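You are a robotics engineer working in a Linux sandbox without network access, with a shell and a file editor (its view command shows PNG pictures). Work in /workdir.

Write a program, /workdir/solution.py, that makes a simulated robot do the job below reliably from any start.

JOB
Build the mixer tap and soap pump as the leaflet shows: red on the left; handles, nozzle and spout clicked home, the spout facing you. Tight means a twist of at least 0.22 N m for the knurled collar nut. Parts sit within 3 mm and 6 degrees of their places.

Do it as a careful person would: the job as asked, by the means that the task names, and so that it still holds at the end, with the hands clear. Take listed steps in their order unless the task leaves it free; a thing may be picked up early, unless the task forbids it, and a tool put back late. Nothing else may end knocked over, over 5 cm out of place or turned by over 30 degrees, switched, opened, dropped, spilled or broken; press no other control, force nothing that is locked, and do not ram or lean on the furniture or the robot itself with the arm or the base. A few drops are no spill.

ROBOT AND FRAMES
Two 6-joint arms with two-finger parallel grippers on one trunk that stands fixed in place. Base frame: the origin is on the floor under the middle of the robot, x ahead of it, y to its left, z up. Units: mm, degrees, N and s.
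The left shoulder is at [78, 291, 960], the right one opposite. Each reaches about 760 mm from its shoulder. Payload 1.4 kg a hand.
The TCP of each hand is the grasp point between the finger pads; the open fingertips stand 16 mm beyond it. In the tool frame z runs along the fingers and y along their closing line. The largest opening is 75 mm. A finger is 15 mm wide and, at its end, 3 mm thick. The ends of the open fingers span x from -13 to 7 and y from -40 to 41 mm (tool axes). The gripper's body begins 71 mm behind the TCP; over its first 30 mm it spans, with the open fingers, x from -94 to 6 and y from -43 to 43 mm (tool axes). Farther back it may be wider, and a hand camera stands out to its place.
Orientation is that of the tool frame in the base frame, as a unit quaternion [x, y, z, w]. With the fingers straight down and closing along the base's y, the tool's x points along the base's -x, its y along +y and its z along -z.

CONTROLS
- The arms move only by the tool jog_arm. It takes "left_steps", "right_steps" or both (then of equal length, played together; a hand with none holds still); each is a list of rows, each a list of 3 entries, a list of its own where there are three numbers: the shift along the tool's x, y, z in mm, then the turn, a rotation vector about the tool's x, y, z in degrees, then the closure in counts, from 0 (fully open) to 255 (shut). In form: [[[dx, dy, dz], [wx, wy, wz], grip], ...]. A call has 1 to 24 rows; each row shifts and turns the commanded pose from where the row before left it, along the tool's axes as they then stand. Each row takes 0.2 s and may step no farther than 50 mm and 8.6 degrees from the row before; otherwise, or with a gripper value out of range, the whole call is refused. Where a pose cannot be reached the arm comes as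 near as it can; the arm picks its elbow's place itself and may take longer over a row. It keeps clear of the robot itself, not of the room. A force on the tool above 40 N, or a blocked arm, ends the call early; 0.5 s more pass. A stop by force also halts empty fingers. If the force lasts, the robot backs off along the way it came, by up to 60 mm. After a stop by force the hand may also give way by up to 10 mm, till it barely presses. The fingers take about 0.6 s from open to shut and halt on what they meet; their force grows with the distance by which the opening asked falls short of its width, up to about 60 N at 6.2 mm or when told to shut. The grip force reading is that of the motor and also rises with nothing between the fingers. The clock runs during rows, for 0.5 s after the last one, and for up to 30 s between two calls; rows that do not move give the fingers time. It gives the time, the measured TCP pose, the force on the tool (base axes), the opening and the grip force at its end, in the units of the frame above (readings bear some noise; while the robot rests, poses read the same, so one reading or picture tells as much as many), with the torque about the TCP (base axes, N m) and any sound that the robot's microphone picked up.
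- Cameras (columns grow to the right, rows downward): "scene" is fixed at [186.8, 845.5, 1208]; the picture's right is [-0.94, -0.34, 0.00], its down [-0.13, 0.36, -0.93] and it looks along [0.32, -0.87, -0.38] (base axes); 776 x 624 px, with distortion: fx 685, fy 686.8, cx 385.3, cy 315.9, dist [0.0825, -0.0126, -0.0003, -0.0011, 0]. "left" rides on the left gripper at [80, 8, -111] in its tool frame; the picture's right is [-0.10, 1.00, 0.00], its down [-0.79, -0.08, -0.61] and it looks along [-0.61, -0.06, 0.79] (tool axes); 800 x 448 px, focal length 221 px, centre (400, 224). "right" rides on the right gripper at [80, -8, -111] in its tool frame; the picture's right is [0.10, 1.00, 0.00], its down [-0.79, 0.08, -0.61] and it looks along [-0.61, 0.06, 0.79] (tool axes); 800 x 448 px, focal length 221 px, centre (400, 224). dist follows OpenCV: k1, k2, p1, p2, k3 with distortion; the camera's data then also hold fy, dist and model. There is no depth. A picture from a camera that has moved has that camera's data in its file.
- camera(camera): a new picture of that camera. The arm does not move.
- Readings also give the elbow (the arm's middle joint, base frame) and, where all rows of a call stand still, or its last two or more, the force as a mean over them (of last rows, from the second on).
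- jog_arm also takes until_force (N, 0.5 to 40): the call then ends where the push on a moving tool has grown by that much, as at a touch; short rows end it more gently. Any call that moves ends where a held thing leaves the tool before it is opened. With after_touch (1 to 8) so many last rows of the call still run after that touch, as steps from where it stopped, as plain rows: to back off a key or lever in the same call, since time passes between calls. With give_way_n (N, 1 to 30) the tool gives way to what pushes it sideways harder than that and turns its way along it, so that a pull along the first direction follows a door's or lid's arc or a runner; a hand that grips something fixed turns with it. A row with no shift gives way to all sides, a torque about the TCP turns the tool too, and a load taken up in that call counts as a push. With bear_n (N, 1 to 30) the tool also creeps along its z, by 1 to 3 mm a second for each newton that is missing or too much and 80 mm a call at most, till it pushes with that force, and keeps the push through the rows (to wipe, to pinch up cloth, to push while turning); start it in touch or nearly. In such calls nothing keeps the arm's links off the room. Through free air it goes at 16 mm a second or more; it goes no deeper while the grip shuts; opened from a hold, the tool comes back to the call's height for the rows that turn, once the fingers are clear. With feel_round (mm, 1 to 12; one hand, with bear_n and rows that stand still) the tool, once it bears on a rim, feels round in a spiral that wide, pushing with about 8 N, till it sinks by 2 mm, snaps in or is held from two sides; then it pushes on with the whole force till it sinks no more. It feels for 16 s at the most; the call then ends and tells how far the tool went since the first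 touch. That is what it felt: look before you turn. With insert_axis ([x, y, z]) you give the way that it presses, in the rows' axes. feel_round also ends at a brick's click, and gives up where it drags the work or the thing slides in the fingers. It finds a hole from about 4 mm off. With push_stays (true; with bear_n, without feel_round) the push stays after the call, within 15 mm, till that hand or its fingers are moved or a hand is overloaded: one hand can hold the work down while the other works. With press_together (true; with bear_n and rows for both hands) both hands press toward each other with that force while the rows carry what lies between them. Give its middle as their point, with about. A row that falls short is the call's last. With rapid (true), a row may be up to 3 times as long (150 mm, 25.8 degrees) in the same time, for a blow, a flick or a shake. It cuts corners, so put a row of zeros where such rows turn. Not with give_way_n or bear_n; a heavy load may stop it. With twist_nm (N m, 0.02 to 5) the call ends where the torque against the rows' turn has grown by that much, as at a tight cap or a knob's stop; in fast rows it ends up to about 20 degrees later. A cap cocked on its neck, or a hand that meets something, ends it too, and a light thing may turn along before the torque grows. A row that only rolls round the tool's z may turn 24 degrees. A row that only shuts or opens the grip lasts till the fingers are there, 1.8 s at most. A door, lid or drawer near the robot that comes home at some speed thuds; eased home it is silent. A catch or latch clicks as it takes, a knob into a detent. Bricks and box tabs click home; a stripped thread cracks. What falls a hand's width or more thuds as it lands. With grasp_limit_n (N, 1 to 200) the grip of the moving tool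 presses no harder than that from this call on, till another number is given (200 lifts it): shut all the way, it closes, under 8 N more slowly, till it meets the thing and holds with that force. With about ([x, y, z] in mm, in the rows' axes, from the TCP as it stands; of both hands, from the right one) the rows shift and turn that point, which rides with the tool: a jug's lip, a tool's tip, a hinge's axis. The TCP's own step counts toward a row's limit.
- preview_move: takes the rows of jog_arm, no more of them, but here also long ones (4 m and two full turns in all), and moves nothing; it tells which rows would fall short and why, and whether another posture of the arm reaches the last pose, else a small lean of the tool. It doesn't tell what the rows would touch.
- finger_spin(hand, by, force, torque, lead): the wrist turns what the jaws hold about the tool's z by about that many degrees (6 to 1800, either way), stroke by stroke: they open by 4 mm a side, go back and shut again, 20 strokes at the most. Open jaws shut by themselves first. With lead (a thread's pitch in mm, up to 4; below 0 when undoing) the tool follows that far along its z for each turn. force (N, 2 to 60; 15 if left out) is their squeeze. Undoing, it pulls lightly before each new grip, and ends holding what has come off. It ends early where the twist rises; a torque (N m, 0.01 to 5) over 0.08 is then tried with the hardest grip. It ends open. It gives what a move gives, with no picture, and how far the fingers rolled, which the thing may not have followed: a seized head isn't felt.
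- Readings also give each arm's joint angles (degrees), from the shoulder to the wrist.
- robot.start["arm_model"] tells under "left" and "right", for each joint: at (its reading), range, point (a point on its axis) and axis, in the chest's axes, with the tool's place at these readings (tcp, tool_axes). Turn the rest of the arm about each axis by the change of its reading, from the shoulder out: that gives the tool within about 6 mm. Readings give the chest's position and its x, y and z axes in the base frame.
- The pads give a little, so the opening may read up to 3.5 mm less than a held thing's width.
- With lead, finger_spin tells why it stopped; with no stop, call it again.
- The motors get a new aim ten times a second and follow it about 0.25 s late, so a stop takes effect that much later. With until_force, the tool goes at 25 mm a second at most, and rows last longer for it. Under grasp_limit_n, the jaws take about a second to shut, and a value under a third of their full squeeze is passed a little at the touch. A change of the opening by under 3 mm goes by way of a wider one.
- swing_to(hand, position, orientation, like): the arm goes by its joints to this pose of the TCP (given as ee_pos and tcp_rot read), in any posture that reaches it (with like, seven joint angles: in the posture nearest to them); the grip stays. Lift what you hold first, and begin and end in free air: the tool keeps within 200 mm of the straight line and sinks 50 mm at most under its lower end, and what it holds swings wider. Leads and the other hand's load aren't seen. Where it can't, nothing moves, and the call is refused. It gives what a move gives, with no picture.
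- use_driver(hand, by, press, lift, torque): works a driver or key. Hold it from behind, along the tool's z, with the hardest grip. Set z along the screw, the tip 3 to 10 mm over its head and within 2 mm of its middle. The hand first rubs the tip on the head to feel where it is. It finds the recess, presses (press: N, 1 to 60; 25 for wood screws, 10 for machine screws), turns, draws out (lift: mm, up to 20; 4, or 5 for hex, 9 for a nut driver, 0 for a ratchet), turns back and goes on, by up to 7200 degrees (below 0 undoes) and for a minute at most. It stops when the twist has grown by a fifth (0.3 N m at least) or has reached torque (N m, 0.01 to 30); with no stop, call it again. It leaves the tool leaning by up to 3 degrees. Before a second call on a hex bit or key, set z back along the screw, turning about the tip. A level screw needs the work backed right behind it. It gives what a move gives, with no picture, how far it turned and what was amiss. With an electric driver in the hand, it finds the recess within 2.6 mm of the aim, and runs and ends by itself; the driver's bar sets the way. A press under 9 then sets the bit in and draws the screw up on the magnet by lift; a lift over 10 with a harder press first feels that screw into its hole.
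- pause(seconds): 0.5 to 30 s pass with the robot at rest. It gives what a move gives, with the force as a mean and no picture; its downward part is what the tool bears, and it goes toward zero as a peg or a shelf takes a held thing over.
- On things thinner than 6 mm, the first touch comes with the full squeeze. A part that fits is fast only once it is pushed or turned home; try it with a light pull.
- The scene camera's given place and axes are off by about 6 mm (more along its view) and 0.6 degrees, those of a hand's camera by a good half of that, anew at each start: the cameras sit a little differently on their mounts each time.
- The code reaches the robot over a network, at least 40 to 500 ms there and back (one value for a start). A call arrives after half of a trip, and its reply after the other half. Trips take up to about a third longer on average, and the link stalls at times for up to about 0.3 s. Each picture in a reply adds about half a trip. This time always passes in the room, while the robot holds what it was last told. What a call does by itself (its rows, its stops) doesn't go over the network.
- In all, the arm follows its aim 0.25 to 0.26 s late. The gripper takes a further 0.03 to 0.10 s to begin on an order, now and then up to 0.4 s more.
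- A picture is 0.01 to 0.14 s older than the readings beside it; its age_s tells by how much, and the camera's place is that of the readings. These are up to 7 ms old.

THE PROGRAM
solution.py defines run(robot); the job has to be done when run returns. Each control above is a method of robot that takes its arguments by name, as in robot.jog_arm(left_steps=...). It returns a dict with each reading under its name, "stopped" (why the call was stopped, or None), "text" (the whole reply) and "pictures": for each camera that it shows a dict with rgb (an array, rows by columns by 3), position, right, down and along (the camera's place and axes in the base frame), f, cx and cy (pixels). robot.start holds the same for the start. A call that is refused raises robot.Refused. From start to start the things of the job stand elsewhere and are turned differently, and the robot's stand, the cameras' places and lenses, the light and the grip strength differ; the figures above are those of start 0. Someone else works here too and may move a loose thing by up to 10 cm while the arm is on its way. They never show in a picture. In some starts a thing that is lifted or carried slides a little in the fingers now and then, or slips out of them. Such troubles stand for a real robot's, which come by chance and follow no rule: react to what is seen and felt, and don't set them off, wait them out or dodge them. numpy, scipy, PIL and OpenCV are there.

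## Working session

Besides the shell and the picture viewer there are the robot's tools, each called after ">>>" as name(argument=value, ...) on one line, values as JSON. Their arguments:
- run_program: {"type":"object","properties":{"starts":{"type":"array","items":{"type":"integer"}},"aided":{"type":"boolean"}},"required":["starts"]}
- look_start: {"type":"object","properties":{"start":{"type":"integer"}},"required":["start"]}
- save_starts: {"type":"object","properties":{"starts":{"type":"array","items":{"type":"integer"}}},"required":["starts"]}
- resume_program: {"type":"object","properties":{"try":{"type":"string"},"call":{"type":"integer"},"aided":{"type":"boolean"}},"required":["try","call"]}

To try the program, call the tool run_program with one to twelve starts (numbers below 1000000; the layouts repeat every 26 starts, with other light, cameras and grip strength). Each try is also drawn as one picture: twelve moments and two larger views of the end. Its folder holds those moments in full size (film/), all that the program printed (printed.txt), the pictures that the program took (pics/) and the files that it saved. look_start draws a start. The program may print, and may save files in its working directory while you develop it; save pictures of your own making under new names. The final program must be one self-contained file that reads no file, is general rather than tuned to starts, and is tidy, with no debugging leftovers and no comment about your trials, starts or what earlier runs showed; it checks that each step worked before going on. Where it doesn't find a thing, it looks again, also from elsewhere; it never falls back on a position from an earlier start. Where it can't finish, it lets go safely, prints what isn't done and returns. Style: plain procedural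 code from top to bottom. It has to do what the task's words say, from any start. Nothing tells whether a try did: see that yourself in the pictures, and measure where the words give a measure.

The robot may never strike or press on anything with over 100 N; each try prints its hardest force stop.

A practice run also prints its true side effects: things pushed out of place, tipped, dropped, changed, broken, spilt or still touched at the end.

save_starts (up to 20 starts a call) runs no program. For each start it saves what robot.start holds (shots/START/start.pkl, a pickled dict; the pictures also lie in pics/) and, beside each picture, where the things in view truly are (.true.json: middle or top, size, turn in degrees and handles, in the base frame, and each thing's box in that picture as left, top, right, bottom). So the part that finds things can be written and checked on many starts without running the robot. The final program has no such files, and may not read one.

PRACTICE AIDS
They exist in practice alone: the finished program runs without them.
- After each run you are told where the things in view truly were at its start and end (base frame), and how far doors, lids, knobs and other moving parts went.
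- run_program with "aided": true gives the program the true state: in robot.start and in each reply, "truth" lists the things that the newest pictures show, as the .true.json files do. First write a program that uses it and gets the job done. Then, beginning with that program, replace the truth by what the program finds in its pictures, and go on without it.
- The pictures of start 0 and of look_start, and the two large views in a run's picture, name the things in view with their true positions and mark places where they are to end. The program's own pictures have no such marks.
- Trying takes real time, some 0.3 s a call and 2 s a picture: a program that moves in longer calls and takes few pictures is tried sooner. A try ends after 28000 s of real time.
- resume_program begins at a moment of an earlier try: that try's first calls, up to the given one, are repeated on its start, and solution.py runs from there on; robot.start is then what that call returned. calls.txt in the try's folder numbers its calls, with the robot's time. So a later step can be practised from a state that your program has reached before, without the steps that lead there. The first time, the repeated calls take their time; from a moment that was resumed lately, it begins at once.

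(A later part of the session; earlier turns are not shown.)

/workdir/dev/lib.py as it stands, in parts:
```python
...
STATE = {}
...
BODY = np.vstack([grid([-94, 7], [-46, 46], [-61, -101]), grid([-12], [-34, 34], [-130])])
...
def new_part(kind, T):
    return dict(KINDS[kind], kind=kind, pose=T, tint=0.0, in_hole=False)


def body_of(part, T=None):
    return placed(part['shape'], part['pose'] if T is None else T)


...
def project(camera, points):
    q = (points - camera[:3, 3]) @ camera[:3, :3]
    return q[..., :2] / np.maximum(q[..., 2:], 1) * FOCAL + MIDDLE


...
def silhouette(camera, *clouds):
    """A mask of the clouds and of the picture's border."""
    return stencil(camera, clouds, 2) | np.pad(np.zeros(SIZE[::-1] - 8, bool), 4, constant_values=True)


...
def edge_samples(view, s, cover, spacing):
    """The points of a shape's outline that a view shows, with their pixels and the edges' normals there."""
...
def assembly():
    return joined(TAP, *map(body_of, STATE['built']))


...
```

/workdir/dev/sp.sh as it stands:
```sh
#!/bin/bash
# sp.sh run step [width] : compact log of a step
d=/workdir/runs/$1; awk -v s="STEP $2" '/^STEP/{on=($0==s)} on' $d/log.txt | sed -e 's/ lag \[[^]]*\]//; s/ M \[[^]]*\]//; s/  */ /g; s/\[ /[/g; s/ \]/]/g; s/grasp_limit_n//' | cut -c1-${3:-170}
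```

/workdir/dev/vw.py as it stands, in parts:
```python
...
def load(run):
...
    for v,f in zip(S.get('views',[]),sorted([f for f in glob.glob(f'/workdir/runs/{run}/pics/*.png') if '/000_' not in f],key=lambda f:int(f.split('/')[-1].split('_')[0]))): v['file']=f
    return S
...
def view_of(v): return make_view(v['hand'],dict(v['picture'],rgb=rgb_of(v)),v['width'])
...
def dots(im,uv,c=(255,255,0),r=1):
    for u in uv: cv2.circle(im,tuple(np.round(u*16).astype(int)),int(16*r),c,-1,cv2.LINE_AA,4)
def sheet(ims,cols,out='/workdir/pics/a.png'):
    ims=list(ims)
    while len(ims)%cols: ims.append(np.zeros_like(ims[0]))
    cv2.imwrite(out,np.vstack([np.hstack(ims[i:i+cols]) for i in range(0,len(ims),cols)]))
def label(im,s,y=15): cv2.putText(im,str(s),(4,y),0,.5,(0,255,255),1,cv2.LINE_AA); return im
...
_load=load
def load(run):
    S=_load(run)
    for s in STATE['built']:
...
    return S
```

```bash
cd /workdir/dev; F='tap (left|right)|travel|: (7|25)\}'; ./sp.sh 025_start7 "soap nozzle" 130 | grep -v -E "$F" | cut -c1-120 | tail -n 62; cat > tr.py <<'E'
import pickle,sys,numpy as np
np.set_printoptions(linewidth=200,precision=1,suppress=True)
S=pickle.load(open(f'/workdir/runs/{sys.argv[1]}/state.pkl','rb')); name=sys.argv[2]; a,b=map(int,sys.argv[3:5]); last={}
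O=np.array([540,15,795.])
if int(sys.argv[1].split('start')[1])%26 in (11,12): O[1]-=100
for l in S['log']:
    if a<=l['call']<=b:
        for t in l.get('truth',[]):
            if name in t['name'] and 'centre' in t:
                v=np.r_[np.array(t['centre'])-O,t.get('yaw',0) or 0,t.get('tilt',0) or 0]
                if t['name'] not in last or np.abs(v-last[t['name']]).max()>0.9: print(l['call'],t['name'],v); last[t['name']]=v
E
python3 tr.py 025_start7 nozzle 540 993
```

```text
 locate nozzle [1.83 -0.18 0.4] 0.49
 515 r 1119.5 [21.4 -420.6 -40.6] h26 t34.7 F [-1.75, 0.67, 0.43] w 43.4 0.0 
 518 r 1125.0 [21.1 -420.4 -40.9] h26 t34.7 F [-0.25, -0.04, 0.09] w 23.9 49.3 {'': 200} 
 519 r 1128.3 [16.7 -419.9 -38.7] h26 t34.5 F [2.2, -0.4, -0.1] w 23.9 48.9 
 520 r 1130.7 [16.5 -418.8 33.5] h26 t34.6 F [0.8, 0.5, -1.4] w 23.9 49.3 
 521 r 1136.9 [-168.3 -14.9 -0.4] h-39 t32.0 F [-0.9, -1.3, -0.5] w 23.9 49.4 
 522 r 1138.1 [-161.5 7.5 -16.7] h-41 t34.4 F [-0.8, -1.6, 0.6] w 23.9 49.7 
 523 r 1140.1 [-161.7 6.5 -36.7] h-40 t34.4 F [-0.43, -0.89, -0.12] w 23.9 49.4 
 524 r 1142.0 [-161.7 6.9 -40.5] h-41 t34.4 F [-0.81, -0.95, 0.44] w 23.9 49.5 
 525 r 1143.8 [-161.5 6.7 -41.4] h-41 t34.5 F [-1.01, -0.12, 3.19] w 23.9 49.4 
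 526 r 1145.0 [-161.6 6.8 -41.1] h-40 t34.5 F [-0.6, 0.4, 1.8] w 23.9 49.4 
 527 r 1146.6 [-161.6 7.2 -42.3] h-40 t34.5 F [0.15, 0.28, 0.44] w 38.0 0.0 
 528 r 1148.7 [-160.3 7.1 -15.] h-40 t34.6 F [0.44, 0.22, -0.83] w 38.0 0.1 
PLAN soap nozzle right True [-155.67 1.41 -65.] -> [0. -170. 37.5] hold 0 tilt 30 headings [60, -30] lean 0
 529 r 1154.3 [-135. 40.3 7.6] h60 t9.8 F [0.36, 0.88, -0.14] w 43.0 0.0 
 locate nozzle [3.49 1.72 3.24] 0.48
 531 r 1157.4 [-157.7 -0.3 7.] h63 t29.5 F [1.0, 0.7, -0.9] w 43.0 0.1 
 532 r 1159.6 [-157.4 -0. -12.5] h63 t29.7 F [-0.12, 0.35, 0.18] w 43.0 0.0 
 locate nozzle [0.14 -0.69 0.05] 0.6
 534 r 1162.2 [-157.6 -1.3 -40.4] h63 t30.0 F [-0.13, -0.12, 0.48] w 43.0 0.1 
 537 r 1168.3 [-158.3 -1.1 -41.5] h64 t30.0 F [-0.13, 0.05, 0.13] w 23.8 49.8 {'': 200} 
 538 r 1170.0 [-158.6 -3. -7.7] h64 t29.7 F [-0.1, -0.5, -1.5] w 23.8 49.3 
 539 r 1174.1 [-6.5 -165.6 90.8] h-30 t29.6 F [-2.7, -1.5, -0.8] w 23.8 49.9 
 watch 0.55 [-49.26 101.37 152.01]
 540 l 1178.8 [53. 29.6 107.7] h-32 t35.1 F [-2.06, 0.51, -0.47] w 0.0 39.0 
 541 r 1181.0 [-8.2 -165.5 81.8] h-30 t29.7 F [0.01, 0.07, 0.02] w 23.8 49.8 
 held [0.69 -1.46 0.35 -1.85 -0.06 1.95] [0.4 0.5] at [-3. -166.04 59.41] [-1.3 0.06]
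 miss [0.06 1.3 -0.19 3. -3.96 7.01]
 544 r 1184.5 [-3.9 -170. 75.8] h-30 t28.7 F [-0.05, -0.01, 0.11] w 23.8 49.4 
 held [0.07 -1.44 0.62 1.05 0.2 -0.81] [0.37 0.41] at [1.76 -173.62 52.98] [-1.23 1.09]
 miss [0.77 0.58 0.9 -1.15 3.39 1.]
 547 r 1188.1 [-5.6 -167.1 73.9] h-31 t27.9 F [-0.15, -0.06, -0.43] w 23.8 49.8 
 held [0.17 1.3 -0.67 -0.66 0.02 0.71] [0.36 0.43] at [-1.06 -167.28 50.71] [0.39 -0.67]
 miss [-0.13 0.29 -0.85 0.58 -2.39 -2.18]
 550 r 1191.9 [-4.1 -168.3 76.4] h-30 t27.9 F [-0.7, -0.48, -0.72] w 23.8 48.7 
 held [-0.54 2.07 -0.85 -0.28 -0.22 -0.15] [0.39 0.44] at [-0.2 -168.11 52.66] [1.78 -0.46]
 miss [-0.04 -0.41 -0.97 -0.25 -1.85 0.34]
 553 r 1195.4 [-4.6 -169.2 75.] h-29 t28.1 F [0.79, 0.35, -0.29] w 23.8 49.5 
 held [0.28 -1.89 0.92 1.16 0.35 -0.61] [0.4 0.38] at [0.66 -172.94 51.93] [-0.97 0.27]
 miss [-0.18 -0.22 1.13 0.32 2.68 -0.04]
 556 r 1199.0 [-4.2 -167.1 75.3] h-30 t28.2 F [0.11, -0.37, -0.32] w 23.8 49.6 
 held [0.13 0.4 -0.16 -0.36 -0.19 0.26] [0.38 0.44] at [0.14 -167.49 52.35] [0.24 -0.56]
 miss [-0.35 -0.06 -0.5 -0.44 -2.46 -0.23]
 559 r 1202.6 [-3.9 -169.5 75.9] h-30 t28.4 F [0.11, 0.03, -0.22] w 23.8 49.5 
 held [0.02 -1.72 0.91 0.43 0.2 -0.23] [0.38 0.45] at [1.4 -173.28 53.24] [-1.39 0.83]
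 miss [0.29 0.38 0.94 -0.92 3.16 1.01]
 562 r 1206.1 [-3.8 -167.1 74.9] h-31 t28.0 F [-1.49, -0.59, -0.49] w 23.8 49.3 
 held [0.12 1.01 0.45 2.48 0.28 -1.25] [0.38 0.41] at [2.94 -171.24 51.15] [0.74 -0.64]
 miss [-0.23 -0.2 0.25 -1.51 0.63 -0.42]
 565 r 1209.2 [-4.4 -167.2 72.1] h-31 t27.9 F [-0.27, -0.08, 0.12] w 23.8 49.7 
 566 r 1211.0 [-4.2 -167.4 70.4] h-31 t28.0 F [-1.65, -0.49, 3.46] w 23.8 49.3 
 567 r 1212.8 [-4.3 -168.4 67.1] h-31 t28.1 F [-1.1, 0.12, 3.28] w 23.8 49.5 
 568 r 1214.7 [-4.3 -168.4 64.8] h-31 t28.1 F [-0.92, 0.0, 6.43] w 23.8 50.1 
 569 r 1216.5 [-4.5 -168. 62.6] h-30 t28.3 F [-1.68, 0.13, 9.22] w 23.8 49.3 
 570 r 1218.3 [-4.3 -168.4 60.5] h-31 t28.4 F [-2.27, -0.38, 7.97] w 23.8 49.0 
 571 r 1220.1 [-4.1 -168.7 58.7] h-31 t28.4 F [-2.36, -0.32, 9.56] w 23.8 49.4 heard: snap
 BASE 35.8 ['snap']
 572 r 1221.4 [-3.9 -168.4 59.5] h-30 t28.5 F [-2.8, -1.2, 5.7] w 23.8 49.9 
 573 r 1223.0 [-3.6 -167.9 56.3] h-31 t28.5 F [-1.16, -0.48, 1.1] w 37.9 0.0 
 574 r 1225.0 [-3.2 -167.7 82.5] h-30 t28.3 F [0.35, 0.16, -0.59] w 37.9 0.1 
 seen nozzle 1 [0.13 0.25 0.35 0.43 0.43 0.39 0.33 0.29 0.21 0.17 0.19 0.19 0.15 0.09 0.04]
MARK soap_nozzle 576 MB 204 cpu 115 threads 1 1 02:22
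540 soap nozzle [ -23. -166.   81.  -89.    0.]
541 soap nozzle [ -24. -166.   71.  -89.    0.]
544 soap nozzle [ -20. -170.   66.  -89.    1.]
547 soap nozzle [ -22. -167.   64.  -90.    2.]
550 soap nozzle [ -21. -168.   66.  -89.    2.]
553 soap nozzle [ -21. -170.   65.  -89.    2.]
556 soap nozzle [ -21. -167.   65.  -90.    2.]
559 soap nozzle [ -20. -170.   66.  -89.    1.]
562 soap nozzle [ -21. -167.   65.  -90.    2.]
565 soap nozzle [ -21. -167.   62.  -90.    2.]
566 soap nozzle [ -21. -167.   61.  -90.    2.]
567 soap nozzle [ -21. -169.   58.  -90.    2.]
568 soap nozzle [ -21. -169.   56.  -90.    2.]
569 soap nozzle [ -21. -169.   55.  -90.    1.]
570 soap nozzle [ -20. -169.   52.  -90.    1.]
571 soap nozzle [ -20. -169.   51.  -90.    1.]
573 soap nozzle [ -20. -169.   50.  -90.    1.]
732 soap nozzle [ -22. -168.   50.  -89.    0.]
733 soap nozzle [ -22. -166.   50.  -92.    3.]
754 soap nozzle [ -21. -167.   50.  -92.    1.]
755 soap nozzle [ -22. -165.   50. -100.    1.]
```

```bash
cd /workdir/dev; F='tap (left|right)|travel|: (7|25)\}'; ./sp.sh 025_start14 "soap nozzle" 130 | grep -v -E "$F" | cut -c1-120 | head -n 100; python3 tr.py 025_start1 nozzle 590 830
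```

```text
STEP soap nozzle
PLAN soap nozzle right False [47.36 -403.51 -65.] -> [-153. 0. -65.] hold 0 tilt 40 headings [32, -40] lean 0
 507 l 1167.0 [-301. 383.7 194.4] h20 t14.9 F [-0.1, 0.4, -0.2] w 0.0 35.6 
 508 r 1171.1 [33. -413.6 61.7] h32 t40.5 F [-1.57, 0.55, 0.13] w 43.3 0.0 
 locate nozzle [-2.96 -2.31 -1.86] 0.61
 510 r 1173.8 [39.7 -406.4 9.9] h29 t40.4 F [-1.1, 0.0, -0.3] w 43.3 0.0 
 511 r 1176.1 [40.1 -407.3 -11.] h29 t40.0 F [-1.1, 0.31, 0.23] w 43.3 0.1 
 locate nozzle [2.68 0.07 0.51] 0.51
 513 r 1178.8 [37. -410.4 -40.2] h31 t39.9 F [0.05, 0.27, 0.66] w 43.3 0.0 
 516 r 1184.5 [37.8 -410.4 -40.6] h31 t40.1 F [-0.04, -0.12, 1.02] w 23.9 50.4 {'': 200} 
 517 r 1187.1 [37.7 -410.5 38.1] h31 t39.8 F [-0.8, -0.2, -1.1] w 23.9 50.8 
 518 r 1193.2 [-166.5 -18.7 3.7] h-39 t37.1 F [-0.9, -1.5, -0.1] w 23.9 50.5 
 519 r 1194.5 [-161. 4.6 -13.7] h-40 t40.1 F [-2.0, -2.3, 0.3] w 23.9 50.5 
 520 r 1196.6 [-160.6 5.7 -34.9] h-40 t40.1 F [-0.54, -1.14, 0.0] w 23.9 49.9 
 521 r 1198.4 [-160.2 6.3 -37.1] h-40 t40.1 F [-0.46, -0.36, -0.32] w 23.9 50.3 
 522 r 1200.4 [-160.1 5.5 -41.1] h-40 t40.2 F [-1.08, -1.3, 0.24] w 23.9 50.2 
 523 r 1202.5 [-159.2 4.6 -42.] h-40 t40.8 F [-1.28, 0.36, 7.21] w 23.9 50.4 
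 524 r 1203.7 [-159.1 4.8 -41.5] h-40 t40.9 F [-1.0, 0.4, 4.5] w 23.9 50.0 
 525 r 1205.4 [-159.1 5. -42.1] h-40 t40.7 F [-0.15, 0.26, 0.94] w 38.0 0.0 
 526 r 1207.4 [-159.5 5.6 -15.7] h-40 t40.9 F [0.27, 0.73, -0.79] w 38.0 0.1 
PLAN soap nozzle right True [-152. -1.29 -65.] -> [0. -170. 37.5] hold 0 tilt 30 headings [61, -30] lean 0
 527 r 1213.2 [-131.3 35.5 10.8] h61 t9.7 F [1.32, 1.71, -0.32] w 42.8 0.0 
 locate nozzle [4.38 -1.96 9.08] 0.61
 529 r 1216.2 [-156.9 2.2 11.1] h65 t30.0 F [0.8, 1.9, -1.0] w 42.8 0.0 
 530 r 1218.5 [-156.5 1.4 -10.2] h65 t29.9 F [-0.62, -0.36, 0.28] w 42.8 0.1 
 locate nozzle [0.07 -0.57 0.55] 0.58
 532 r 1221.2 [-158. 1.4 -38.6] h65 t30.1 F [-0.17, 0.24, 0.67] w 42.8 0.1 
 535 r 1227.0 [-158.1 1.7 -39.1] h65 t30.2 F [0.11, 0.43, 0.47] w 23.5 50.3 {'': 200} 
 536 r 1228.8 [-158.2 0.4 -5.6] h65 t30.0 F [-0.5, 1.1, -1.2] w 23.5 50.5 
 537 r 1232.9 [-6.1 -164.9 96.6] h-29 t30.3 F [-2.6, -1.4, -0.7] w 23.5 50.4 
 watch 0.55 [-52.18 100.83 152.01]
 538 l 1237.7 [55.3 29.3 108.] h-31 t35.1 F [-2.41, 1.13, -0.54] w 0.0 35.2 
 539 r 1240.0 [-4.8 -166. 87.2] h-30 t30.5 F [-0.32, -0.21, -0.07] w 23.5 50.2 
 held [0.96 -2.2 1.5 1.62 0.29 -0.74] [0.5 0.34] at [3.06 -170.27 61.08] [-2.55 0.47]
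 miss [0.51 2.54 1.9 -3.06 0.27 8.68]
 542 r 1243.8 [-7.9 -165.4 79.7] h-31 t28.1 F [0.32, 0.15, -0.31] w 23.5 50.0 
 held [-0.06 0.26 -0.49 -0.36 0.08 0.27] [0.46 0.28] at [-1.5 -169.29 53.42] [0.11 -0.21]
 miss [-0.17 0.01 0.05 1.33 -0.58 0.89]
 545 r 1247.7 [-6.5 -165.4 78.8] h-31 t28.1 F [0.51, 0.39, 0.47] w 23.5 50.9 
 held [-0.05 -0.49 0.46 0.1 0.04 0.02] [0.49 0.25] at [0.04 -169.74 52.42] [-0.35 0.13]
 miss [-0.06 0.09 -0.01 0.1 -0.31 -0.01]
 548 r 1251.0 [-6.6 -166. 74.5] h-31 t28.0 F [-1.0, -0.47, -0.66] w 23.5 50.9 
 549 r 1252.9 [-6.2 -166. 73.1] h-31 t28.2 F [0.0, 0.93, 5.89] w 23.5 50.6 
 550 r 1254.8 [-5.6 -166.7 72.2] h-31 t28.6 F [-1.27, 1.43, 10.41] w 23.5 50.4 
 BASE 45.8 []
 551 r 1256.4 [-5.9 -167.1 77.4] h-32 t28.4 F [-1.6, -1.6, -1.2] w 23.5 50.4 
 552 r 1258.9 [-6.1 -165.5 87.5] h-31 t28.4 F [-0.03, 0.11, -0.29] w 23.5 50.7 
 held [-0.37 0.88 -0.93 -0.86 -0.1 0.42] [0.46 0.43] at [-0.89 -169.35 61.51] [0.76 0.24]
 miss [0.24 -0.76 -0.45 0.89 -0.65 9.11]
 555 r 1262.6 [-7.1 -167.1 77.8] h-30 t28.5 F [0.2, 0.7, -0.43] w 23.5 50.5 
 held [0.28 -1.3 1.07 0.6 0.05 -0.22] [0.49 0.31] at [-0.51 -170.88 51.73] [-1.07 -0.06]
 miss [-0.26 0.44 0.52 0.94 0.72 -0.57]
 558 r 1266.4 [-5. -165.5 80.3] h-31 t28.3 F [-0.3, -0.04, 0.28] w 23.5 50.5 
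 held [0.06 0.58 -0.67 0.59 0.1 -0.3] [0.45 0.4] at [1.44 -169.37 53.89] [0.44 -0.32]
 miss [-0.08 -0.13 -0.32 -1.14 -0.73 1.69]
 561 r 1270.1 [-6.6 -166. 78.4] h-31 t28.4 F [1.01, 0.4, -0.28] w 23.5 50.4 
 held [0.16 -0.11 0.3 0.29 0.04 -0.15] [0.48 0.31] at [-0.28 -169.96 51.99] [-0.12 0.06]
 miss [0.12 0.01 0.11 0.49 -0.1 -0.31]
 564 r 1273.4 [-6.3 -166. 75.3] h-31 t28.6 F [-0.12, 0.11, 0.07] w 23.5 50.7 
 565 r 1275.2 [-6.4 -165.8 73.4] h-31 t28.6 F [-0.48, 0.3, 5.01] w 23.5 50.7 
 566 r 1277.1 [-6.1 -166.5 72.1] h-31 t28.9 F [-3.31, -0.04, 8.08] w 23.5 50.6 
 BASE 45.8 []
 567 r 1278.8 [-5.1 -166.3 77.5] h-31 t28.8 F [-0.8, -0.6, -1.6] w 23.5 50.2 
 568 r 1281.2 [-6.8 -165.6 87.7] h-30 t28.4 F [-0.23, -0.12, -0.25] w 23.5 51.1 
 held [-0.5 -0.07 0.05 -0.2 -0.05 0.09] [0.47 0.42] at [-0.75 -169.96 61.66] [0.16 0.6]
 miss [0.6 -0.17 0.51 1.55 -0.04 9.26]
 571 r 1285.0 [-4.5 -166.3 79.7] h-31 t28.2 F [-0.03, 0.06, -0.2] w 23.5 50.3 
 held [0.24 0.33 0.01 0.5 0.11 -0.25] [0.48 0.31] at [1.91 -169.96 53.32] [0.09 -0.64]
 miss [-0.45 -0.01 0.07 -0.88 -0.07 1.05]
 574 r 1288.6 [-5.5 -166.9 77.4] h-31 t28.5 F [-0.66, -0.11, 0.0] w 23.5 50.1 
 held [0.01 -0.32 0.49 0.28 0. -0.16] [0.49 0.32] at [1.37 -171.06 50.93] [-0.29 0.3]
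 miss [0.2 0.11 0.13 -0.36 0.96 -1.37]
 577 r 1292.3 [-6. -165.9 78.9] h-31 t28.4 F [0.44, 0.25, -0.54] w 23.5 50.1 
 held [0.39 -0.5 0.32 0.29 0. -0.1] [0.48 0.34] at [1.11 -170.57 52.74] [-0.47 0.23]
 miss [0.28 0.05 0.07 -0.03 0.49 0.39]
 580 r 1295.5 [-5.5 -165.4 75.1] h-31 t28.3 F [-1.26, -0.36, -0.38] w 23.5 50.6 
 581 r 1297.4 [-4.8 -165.3 73.2] h-31 t28.5 F [-0.6, 0.02, 2.63] w 23.5 49.7 
 582 r 1299.4 [-4.2 -166.1 71.7] h-31 t28.8 F [-1.48, 1.27, 11.67] w 23.5 49.6 
 BASE 45.7 []
 583 r 1301.3 [-4.4 -166. 78.2] h-31 t28.8 F [0.1, -0.6, -0.1] w 23.5 50.6 
 584 r 1303.7 [-7.4 -165.9 88.9] h-31 t28.2 F [0.32, 0.42, 0.01] w 23.5 49.9 
 held [-0.07 0.25 -0.25 -0.55 -0.03 0.27] [0.48 0.33] at [-1.95 -169.64 62.89] [0.25 0.02]
 miss [0.02 -0.25 0.03 1.15 -0.36 10.49]
 587 r 1307.4 [-6.9 -166.1 78.1] h-31 t28.3 F [-0.56, -0.51, -0.06] w 23.5 50.2 
 held [0.15 -0.4 0.52 0.61 0.04 -0.28] [0.49 0.35] at [-0.36 -170.27 51.77] [-0.31 0.09]
 miss [0.05 0.1 0.49 -0.12 0.12 -0.49]
 590 r 1310.6 [-6. -166.1 75.1] h-31 t28.5 F [-0.46, -0.26, 0.15] w 23.5 50.3 
 591 r 1312.5 [-5.4 -166.3 73.4] h-31 t28.5 F [-0.16, 0.83, 6.0] w 23.5 50.6 
 592 r 1314.3 [-5.4 -166.6 72.3] h-31 t28.9 F [-1.53, 1.04, 8.21] w 23.5 50.7 
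 BASE 46.1 []
 593 r 1316.0 [-6.4 -166.8 76.6] h-31 t28.6 F [-0.9, -0.7, -0.5] w 23.5 50.3 
 594 r 1318.5 [-6.8 -165. 88.3] h-30 t28.6 F [0.19, 0.58, 0.0] w 23.5 50.0 
 held [-0.22 0.36 1.09 -0.07 -0.09 -0.01] [0.45 0.37] at [-0.56 -169.07 62.08] [0.22 0.25]
 miss [0.24 -0.23 1.78 0.56 -0.13 9.68]
 597 r 1322.2 [-6.4 -166.1 78.5] h-32 t28.7 F [0.19, 0.24, -0.13] w 23.5 50.7 
 held [-0.08 -0.85 -0.81 0.25 0.11 0.03] [0.49 0.36] at [0.35 -170.37 52.25] [-0.7 0.57]
 miss [0.3 0.37 -0.58 -0.13 1.08 -0.17]
 600 r 1325.9 [-6.3 -164.2 80.2] h-32 t27.7 F [-0.78, -0.51, 0.1] w 23.5 50.7 
 held [0.05 0.07 -0.62 -1.1 -0.04 0.55] [0.48 0.41] at [-1.41 -167.63 54.65] [0.34 -0.37]
 miss [-0.32 -0.32 -0.04 0.76 -1.2 1.88]
592 soap nozzle [ -20. -171.   65.  -89.    2.]
595 soap nozzle [ -22. -170.   65.  -89.    1.]
598 soap nozzle [ -21. -170.   65.  -89.    1.]
601 soap nozzle [ -21. -170.   62.  -89.    1.]
602 soap nozzle [ -20. -170.   59.  -89.    1.]
603 soap nozzle [ -20. -170.   56.  -89.    1.]
604 soap nozzle [ -20. -170.   54.  -89.    0.]
605 soap nozzle [ -20. -170.   52.  -89.    0.]
606 soap nozzle [ -20. -170.   51.  -89.    0.]
608 soap nozzle [ -20. -170.   50.  -89.    0.]
736 soap nozzle [ -21. -178.   49.  -68.    3.]
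```

```bash
cd /workdir/dev; python3 tr.py 025_start14 nozzle 538 600 | awk '{printf "%s %s %s %s %s %s %s %s| ",$1,$4,$5,$6,$7,$8,$9,$10}'; echo; python3 tr.py 025_start14 "soap pump" 480 1410 | head -30; ./sp.sh 025_start14 "soap nozzle" 130 | grep -E 'BASE|PLAN|MISHAP' | awk '/BASE/{printf "%s%s ",$2,$3; next}{print}' | cut -c1-200; for s in 0 1 2 3 7 8 11; do ./sp.sh 025_start$s "soap nozzle" 130 | grep -E 'BASE' | tr '\n' ' '; done
```

```text
538 [ -23. -164. 84. -88. 1.] | 539 [ -22. -164. 74. -88. 1.] | 542 [ -26. -163. 68. -90. 2.] | 545 [ -24. -163. 67. -90. 2.] | 548 [ -24. -164. 62. -90. 2.] | 549 [ -24. -163. 62. -90. 2.] | 550 [ -23. -164. 62. -90. 1.] | 551 [ -24. -164. 65. -90. 2.] | 552 [ -24. -163. 75. -89. 2.] | 555 [ -25. -165. 65. -89. 2.] | 558 [ -23. -163. 68. -90. 2.] | 561 [ -25. -163. 66. -89. 2.] | 564 [ -24. -164. 63. -89. 2.] | 565 [ -24. -164. 62. -89. 1.] | 566 [ -23. -164. 61. -89. 1.] | 567 [ -23. -164. 65. -89. 1.] | 568 [ -25. -164. 75. -89. 2.] | 571 [ -22. -164. 67. -89. 2.] | 574 [ -23. -164. 65. -89. 1.] | 577 [ -24. -164. 67. -90. 2.] | 580 [ -23. -163. 63. -90. 2.] | 581 [ -22. -163. 62. -90. 2.] | 582 [ -22. -163. 61. -90. 1.] | 583 [ -22. -164. 65. -90. 1.] | 584 [ -26. -164. 77. -89. 2.] | 587 [ -25. -164. 66. -89. 2.] | 590 [ -24. -164. 63. -89. 2.] | 591 [ -23. -164. 62. -89. 1.] | 592 [ -23. -164. 61. -89. 1.] | 593 [ -24. -164. 64. -89. 1.] | 594 [ -25. -163. 76. -89. 1.] | 597 [ -24. -163. 66. -91. 1.] | 600 [ -24. -162. 68. -90. 2.] | 
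480 soap pump flange [   1. -170.    0.  -81.    0.]
480 soap pump [-100. -291.  -17.  -90.    0.]
482 soap pump [-101. -291.   53.  -90.    0.]
483 soap pump [   0. -171.   85.  -80.    0.]
485 soap pump [  -2. -169.   76.  -79.    1.]
488 soap pump [   1. -170.   65.  -80.    0.]
491 soap pump [   3. -170.   62.  -81.    0.]
492 soap pump [   1. -170.   57.  -81.    0.]
493 soap pump [   2. -170.   52.  -81.    0.]
494 soap pump [   2. -170.   47.  -81.    0.]
495 soap pump [   2. -170.   40.  -81.    0.]
496 soap pump [   2. -170.   34.  -81.    0.]
497 soap pump [   2. -170.   28.  -81.    0.]
498 soap pump [   1. -170.   22.  -81.    0.]
499 soap pump [   2. -170.   16.  -81.    0.]
500 soap pump [   2. -170.   11.  -81.    0.]
501 soap pump [   2. -170.   10.  -81.    0.]
565 soap pump [   2. -170.    9.  -81.    0.]
566 soap pump [   2. -170.   10.  -81.    0.]
582 soap pump [   2. -170.    9.  -81.    0.]
583 soap pump [   2. -170.   10.  -80.    0.]
591 soap pump [   2. -170.    9.  -80.    0.]
592 soap pump [   2. -170.   10.  -80.    0.]
607 soap pump [   2. -170.    9.  -80.    0.]
608 soap pump flange [   1. -170.    0.  -80.    0.]
609 soap pump [   2. -170.   10.  -80.    0.]
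617 soap pump [   2. -170.    9.  -80.    0.]
618 soap pump [   2. -170.   10.  -80.    0.]
661 soap pump [   2. -170.   10.  -80.    1.]
662 soap pump [   2. -170.   10.  -80.    0.]
PLAN soap nozzle right False [47.36 -403.51 -65.] -> [-153. 0. -65.] hold 0 tilt 40 headings [32, -40] lean 0
PLAN soap nozzle right True [-152. -1.29 -65.] -> [0. -170. 37.5] hold 0 tilt 30 headings [61, -30] lean 0
45.8[] 45.8[] 45.7[] 46.1[] 46.5[] 46.0[] MISHAP the nozzle did not go in 620
PLAN soap nozzle right True [-194.55 48.48 -65.] -> [0. -170. 37.5] hold 0 tilt 30 headings [80, -10] lean 0
46.8[] 46.3[] 46.4[] 47.0[] 46.6[] 45.9[] MISHAP the nozzle did not go in 753
PLAN soap nozzle right True [-227.57 -22.28 -65.] -> [0. -170. 37.5] hold 0 tilt 30 headings [-270, 0] lean 0
51.7[] 51.4[] 50.7[] 35.5[] 32.9[] 52.2[] MISHAP the nozzle did not go in 947
PLAN soap nozzle right True [-195.19 48.17 -65.] -> [0. -170. 37.5] hold 0 tilt 30 headings [79, 20] lean 0
48.1[] 47.2[] 48.9[] 47.6[] 46.9[] 46.0[] MISHAP the nozzle did not go in 1104
PLAN soap nozzle right True [-150.36 -2.7 -65.] -> [0. -170. 37.5] hold 0 tilt 30 headings [60, 30] lean 0
49.5[] 49.3[] 49.9[] 48.6[] 49.8[] 49.3[] MISHAP the nozzle did not go in 1224
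PLAN soap nozzle right True [-152.35 -2.04 -65.] -> [0. -170. 37.5] hold 0 tilt 35 headings [40, 10] lean 0
51.5[] 31.6[] MISHAP the nozzle sits askew in the fingers 1312
PLAN soap nozzle right True [-152.7 -0.83 -65.] -> [0. -170. 37.5] hold 0 tilt 35 headings [50, 20] lean 0
MISHAP the nozzle was not where it had been 1327
PLAN soap nozzle right False [-183.92 -15.56 -40.9] -> [-180.1 114.45 -45.83] hold 1 tilt 160 headings [3, 60] lean 110
PLAN soap nozzle left False [-176.47 109.26 -51.45] -> [-155.22 -3.85 -60.74] hold 1 tilt -50 headings [-117, -120] lean 20
PLAN soap nozzle right True [-158.31 -1.77 -65.] -> [0. -170. 37.5] hold 0 tilt 40 headings [-44, 30] lean 0
37.2['snap'] 
 BASE 36.5 ['snap']  BASE 36.6 ['snap']  BASE 36.1 ['snap']  BASE 37.8 ['snap']  BASE 35.8 ['snap']  BASE 37.1 ['snap']  BASE 37.5 ['snap'] 
```

```bash
cd /workdir/dev; cat src/c_vision.py; cat vw.py; sed -n '/^def sight_tap/,/^def [a-z_]*(/p' src/e_calibrate.py
```

```text
# ---------------------------------------------------------------- pictures

FOCAL, MIDDLE, SIZE = 221.1, np.array([399.5, 223.5]), np.array([800, 448])
# From red, green and blue to brightness and two colour differences.
TONES = np.array([[1 / 3, 1 / 3, 1 / 3], [2, -2, 0], [0, -1.5, 1.5]], np.float32)
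cv2.setNumThreads(1)


def camera_pose(picture):
    u, _, v = np.linalg.svd(np.array([picture['right'], picture['down'], picture['along']], float).T)
    return pose(picture['position'], u @ v)


def project(camera, points):
    q = (points - camera[:3, 3]) @ camera[:3, :3]
    return q[..., :2] / np.maximum(q[..., 2:], 1) * FOCAL + MIDDLE


def pixel(image, uv):
    u, v = [np.clip(uv[..., i] + 0.5, 0, SIZE[i] - 1).astype(int) for i in (0, 1)]
    return image[v, u]


def stencil(camera, clouds, margin=0):
    """A mask of the clouds' convex outlines, widened by a margin of pixels."""
    mask = np.zeros(SIZE[::-1], np.uint8)
    for cloud in clouds:
        if np.max((cloud - camera[:3, 3]) @ camera[:3, 2]) > 20:
            cv2.fillConvexPoly(mask, cv2.convexHull(np.round(project(camera, cloud)).astype(np.int32)), 1)
    return cv2.dilate(mask, np.ones((2 * margin + 1,) * 2)) > 0


def silhouette(camera, *clouds):
    """A mask of the clouds and of the picture's border."""
    return stencil(camera, clouds, 2) | np.pad(np.zeros(SIZE[::-1] - 8, bool), 4, constant_values=True)


def make_view(hand, picture, width):
    """A hand camera's picture with the camera's pose and a mask of the hand."""
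    arm = STATE[hand]
    joints = inverse(inv(arm['stand']) @ camera_pose(picture) @ inv(arm['given_mount']))
    return dict(hand=hand, joints=joints, camera=true_pose(hand, joints) @ arm['mount'], other_arm=[],
                rgb=cv2.GaussianBlur(np.ascontiguousarray(picture['rgb'], np.uint8), (0, 0), 0.6),
                mask=silhouette(arm['mount'], BODY, *finger_clouds(1, width), *finger_clouds(-1, width)))


def masked(view, mask):
    return dict({key: view[key] for key in view if isinstance(key, str)}, mask=mask)


def edge_maps(view, blur):
    """For each pixel, the cosine and sine of twice its edge's normal, times the edge's clearness (up to 127)."""
    if ('maps', blur) not in view:
        smooth = cv2.GaussianBlur(cv2.transform(view['rgb'].astype(np.float32), TONES), (0, 0), 0.8)
        gx, gy = cv2.Sobel(smooth, -1, 1, 0, scale=1 / 8), cv2.Sobel(smooth, -1, 0, 1, scale=1 / 8)
        xx, yy, xy = [cv2.transform(a * b, np.ones((1, 3))) for a, b in ((gx, gx), (gy, gy), (gx, gy))]
        maps = [cv2.GaussianBlur(127 * m / (xx + yy + 9) * ~view['mask'], (0, 0), blur) for m in (xx - yy, 2 * xy)]
        view['maps', blur] = np.round(np.dstack(maps)).astype(np.int8).reshape(-1, 2)
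    return view['maps', blur]


def edge_samples(view, s, cover, spacing):
    """The points of a shape's outline that a view shows, with their pixels and the edges' normals there."""
    eye = view['camera'][:3, 3]
    points, directions = outline(s, eye, spacing)
    uv = project(view['camera'], points)
    run = project(view['camera'], points + 0.5 * directions) - uv
    keep = ~pixel(view['mask'], uv) & ((points - eye) @ view['camera'][:3, 2] > 20)
    keep[keep] = ~hidden(points[keep], eye, joined(s, cover))
    return points[keep], uv[keep], unit(run[keep, ::-1] * [-1, 1])


def sweep(view, s, motions, blur, spacing=3.0, cover=shape()):
    """How well the shape's outline matches the picture after each of many rigid motions."""
    points, _, normals = edge_samples(view, s, cover, spacing)
    if len(points) < 5:
        return np.zeros(len(motions))
    across, down = normals.T
    ways = np.c_[across ** 2 - down ** 2, 2 * across * down].ravel().astype(np.float32) / (127 * len(points))
    lens = np.array([[FOCAL, 0, MIDDLE[0] + 0.5], [0, FOCAL, MIDDLE[1] + 0.5], [0, 0, 1]]) @ inv(view['camera'])[:3]
    points, maps, scores = np.c_[points, np.ones(len(points))].T.astype(np.float32), edge_maps(view, blur), []
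    for chunk in np.array_split((lens @ motions).astype(np.float32), len(motions) * points.size // 80000 + 1):
        u, v, depth = chunk.swapaxes(0, 1) @ points
        u, v = [np.clip(w / np.maximum(depth, 1), 0, int(size) - 1).astype(np.int32) for w, size in zip((u, v), SIZE)]
        scores.append(maps.take(v * SIZE[0] + u, 0).reshape(len(chunk), len(ways)) @ ways)
    return np.concatenate(scores)


def match(view, s, cover=shape()):
    """How well the shape's outline lies on the picture's edges: about 0 by chance, 1 at best."""
    return sweep(view, s, np.eye(4)[None], 0.5, 2.0, cover)[0]


def motions_in(frame, sixes):
    """Rigid motions from rows of three turns and three shifts in a frame."""
    motions = np.tile(np.eye(4), (len(sixes), 1, 1))
    motions[:, :3, :3], motions[:, :3, 3] = turn(sixes[:, :3]), sixes[:, 3:]
    return frame @ motions @ inv(frame)


def edges_near(view, uv, normals, window):
    """Offsets and weights of the picture's edges along each normal."""
    steps = np.arange(-window - 1, window + 1.01, 0.5)
    beside = np.array([-1.2, 0, 1.2])[:, None] * normals[:, None, None, ::-1] * [-1, 1]
    at = (uv[:, None, None] + steps[:, None, None] * normals[:, None, None] + beside).astype(np.float32)
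    at = at.reshape(len(uv), -1, 2)
    colours = cv2.remap(view['rgb'], at[..., 0], at[..., 1], cv2.INTER_LINEAR, borderMode=cv2.BORDER_REPLICATE)
    tones = colours.reshape(len(uv), len(steps), 3, 3).mean(2) @ TONES.T
    change = np.linalg.norm(tones[:, 2:] - tones[:, :-2], axis=2)
    a, b, c = change[:, :-2], change[:, 1:-1], change[:, 2:]
    peak = (b > a) & (b >= c) & (b > 2.5)
    return steps[2:-2] + 0.25 * (a - c) / np.minimum(a - 2 * b + c, -1e-6) * peak, peak * b / (b + 8)


def refine(views, model, T, frame, spread, windows=(4, 2.5, 2), cover=shape(), spacing=2.0, expected=None):
    """Fits a model's pose to the edges in the views.

    The pose may leave the expected one by about spread (three turns and three shifts in frame).
    Gives the pose, the share of the outline that was found, and the fit's information matrix.
    """
    expected = T if expected is None else expected
    prior = np.diag(0.6 / np.square(np.array(spread, float)))
    for window in windows:
        found, s = [], placed(model, T)
        for view in views:
            points, uv, normals = edge_samples(view, s, cover, spacing)
            if len(points):
                q = apply(inv(view['camera']), points)
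                slope = FOCAL * np.c_[normals / q[:, 2:], -np.sum(normals * q[:, :2], 1) / q[:, 2] ** 2]
                slope = slope @ view['camera'][:3, :3].T @ frame[:3, :3]
                found.append((np.c_[np.radians(np.cross(apply(inv(frame), points), slope)), slope],
                              *edges_near(view, uv, normals, window)))
        if sum(len(f[0]) for f in found) < 12:
            return T, 0.0, prior
        jacobian, offsets, weights = [np.vstack(rows) for rows in zip(*found)]
        so_far, step = gap(np.eye(4), inv(frame) @ T @ inv(expected) @ frame), np.zeros(6)
        for sigma in np.geomspace(window / 2, max(0.6, window / 5), 8):
            misses = offsets - (jacobian @ step)[:, None]
            shares = weights * np.exp(-0.5 * (misses / sigma) ** 2)
            shares /= shares.sum(1, keepdims=True) + 0.15
            information = (jacobian * shares.sum(1, keepdims=True)).T @ jacobian + prior
            step += np.linalg.solve(information, jacobian.T @ np.sum(shares * misses, 1) - prior @ (so_far + step))
        T = frame @ nudge(step) @ inv(frame) @ T
    return T, shares.sum(1).mean(), information
from lib import *
import glob
def load(run):
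    S=pickle.load(open(f'/workdir/runs/{run}/state.pkl','rb')); STATE.clear(); STATE.update(S); STATE['run']=run; STATE.setdefault('unknown',shape()); STATE['grips']={}
    for v,f in zip(S.get('views',[]),sorted([f for f in glob.glob(f'/workdir/runs/{run}/pics/*.png') if '/000_' not in f],key=lambda f:int(f.split('/')[-1].split('_')[0]))): v['file']=f
    return S
def rgb_of(v): return cv2.imdecode(v['png'],1) if 'png' in v else cv2.imread(v['file'])[...,::-1].copy()
def view_of(v): return make_view(v['hand'],dict(v['picture'],rgb=rgb_of(v)),v['width'])
def virtual(rgb,cam,P,half,px=500,gam=.7):
    """upright virtual camera looking at P; half = half field in mm. returns image and projector"""
    e=cam[:3,3]; z=unit(P-e); x=unit(np.cross(z,Z)); y=np.cross(z,x); f=px/2/half*np.linalg.norm(P-e)
    g=(grid(np.arange(px),np.arange(px))-(px-1)/2)/f
    uv=project(cam,e+100*(z+g[:,1:]*x+g[:,:1]*y)).reshape(px,px,2).astype(np.float32)
    im=cv2.remap((255*(rgb/255.)**gam).astype(np.uint8),uv[...,0],uv[...,1],cv2.INTER_CUBIC)[...,::-1].copy()
    def pr(Q):
        q=(np.asarray(Q,float)-e)@np.c_[x,y,z]; return q[...,:2]/q[...,2:]*f+(px-1)/2
    return im,pr
def dots(im,uv,c=(255,255,0),r=1):
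    for u in uv: cv2.circle(im,tuple(np.round(u*16).astype(int)),int(16*r),c,-1,cv2.LINE_AA,4)
def sheet(ims,cols,out='/workdir/pics/a.png'):
    ims=list(ims)
    while len(ims)%cols: ims.append(np.zeros_like(ims[0]))
    cv2.imwrite(out,np.vstack([np.hstack(ims[i:i+cols]) for i in range(0,len(ims),cols)]))
def label(im,s,y=15): cv2.putText(im,str(s),(4,y),0,.5,(0,255,255),1,cv2.LINE_AA); return im
O=np.array([540,15,796.])
_load=load
def load(run):
    S=_load(run)
    for s in STATE['built']:
        if 'boxes' in s and s['boxes'].ndim==2: s['boxes']=np.zeros((0,4,4))
    return S
def sight_tap(view, cover=shape(), rough=False):
    """Corrects a view's camera pose by the tap's outline and keeps it as a sighting. Tells if that worked."""
    tap, T, windows, spread = assembly(), np.eye(4), (5, 3, 2, 2), [1.5] * 3 + [5] * 3
    if rough:
        span = np.arange(-7, 7.1)
        motions = motions_in(view['camera'], grid(span, span, span, [0], [0], [0]))
        T, windows, spread = motions[np.argmax(sweep(view, tap, motions, 2, 8))], (10, 7, 5, 3, 2, 2), [6] * 3 + [20] * 3
    T, _, information = refine([view], tap, T, view['camera'], spread, windows, cover, 3.0)
    score = match(dict(view, camera=inv(T) @ view['camera']), tap, cover)
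    say('   tap', view['hand'], gap(view['camera'], inv(T) @ view['camera']), round(score, 2))  #D
    if score < 0.35:
        return False
    view['camera'] = inv(T) @ view['camera']
    doubt = 4 * np.linalg.inv(information) + np.diag(PLAY ** 2)
    STATE[view['hand']]['sightings'].append((view['joints'], view['camera'], np.linalg.inv(np.linalg.cholesky(doubt))))
    return True


def fit_errors(hand):
```

```bash
cd /workdir/dev; ./sp.sh 025_start14 "soap nozzle" 130 | grep -E "tap (left|right)" | head -12;  ./sp.sh 025_start7 "soap nozzle" 130 | grep -E "tap (left|right)" | head -12; cat > w2.py <<'E'
from vw import *
import sys
np.set_printoptions(linewidth=200,precision=1,suppress=True)
ims=[]
for spec in sys.argv[1:]:
    run,call=spec.split(':'); call=int(call); S=_load(run)
    f=min(S['fits'],key=lambda f:abs(f['views'][0][0]-call)); part=new_part(f['kind'],f['pose'])
    n=[s['kind'] for s in S['built']].index(f['kind']) if f['kind'] in [s['kind'] for s in S['built']] else 99
    STATE['built']=S['built'][:n]
    for c,cam in f['views']:
        v=[v for v in S['views'] if v['call']==c][0]; rgb=rgb_of(v)
        im=cv2.resize((255*(rgb/255.)**.7).astype(np.uint8)[...,::-1],None,fx=2,fy=2,interpolation=cv2.INTER_CUBIC)
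        view=view_of(v); view['camera']=cam; view['mask']=silhouette(STATE[v['hand']]['mount'],BODY)
        for s,cov,col in ((assembly(),body_of(part),(255,255,0)),(body_of(part),assembly(),(0,0,255))):
            dots(im,edge_samples(view,s,cov,3.)[1]*2+.5,col)
        u=np.clip(project(cam,f['pose'][:3,3])*2-[400,330],0,[800,296]).astype(int)
        ims.append(label(im[u[1]:u[1]+600,u[0]:u[0]+800].copy(),f'{run} {c}'))
sheet(ims,2)
E
python3 w2.py 025_start14:546 025_start1:599
```

```text
 tap right [0.11 -0.91 -0.07 2.9 0.09 -0.83] 0.19
 tap left [-0.16 -0.05 0.01 0.15 -2.75 -0.2] 0.46
 tap right [-0.04 0.35 1.54 -0.47 -3.03 0.63] 0.25
 tap left [-0.06 0.01 -0. 0.29 -2.46 -0.49] 0.48
 tap right [0.59 1.07 1.86 -3.31 -1.16 1.84] 0.22
 tap left [-0.08 -0.11 -0.03 0.37 -2.64 0.01] 0.49
 tap right [0.84 0.35 0.97 0.14 -0.91 2.57] 0.24
 tap left [-0.21 -0.04 0.04 0.06 -2.68 -0.97] 0.49
 tap right [0.18 -0.31 0.05 0.8 0.36 -0.96] 0.19
 tap left [-0.15 -0.03 0.02 0.17 -2.63 -0.89] 0.5
 tap right [-0.36 -0.69 0.23 1.48 -1.41 -0.84] 0.2
 tap left [-0.08 -0.02 -0.03 0.34 -2.52 -0.91] 0.48
 tap right [0.06 -0.47 0.32 3.99 -0.61 -0.41] 0.4
 tap left [-0.47 0.31 0.37 -0.73 -2.32 -1.23] 0.49
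 tap right [-0.46 -0.81 0.41 4.76 -2.64 -0.4] 0.34
 tap left [-0.44 0.31 0.38 -0.65 -2.23 -1.25] 0.5
 tap right [-0.45 -0.69 0.34 4.55 -2.6 -0.36] 0.38
 tap left [-0.41 0.32 0.4 -0.77 -2.09 -1.31] 0.5
 tap right [-0.75 -1.09 0.32 5.85 -3.57 -0.77] 0.38
 tap left [-0.42 0.32 0.39 -0.83 -2.11 -1.28] 0.49
 tap right [-0.47 -0.68 0.39 4.78 -2.72 -0.31] 0.34
 tap left [-0.44 0.32 0.37 -0.82 -2.24 -1.3] 0.49
 tap right [-0.08 -0.57 0.39 4.17 -1.21 -0.51] 0.38
 tap left [-0.45 0.29 0.39 -0.81 -2.22 -1.2] 0.5Traceback (most recent call last):
  File "/workdir/dev/w2.py", line 6, in <module>
    run,call=spec.split(':'); call=int(call); S=_load(run)
                                                ^^^^^
NameError: name '_load' is not defined. Did you mean: 'load'?
```

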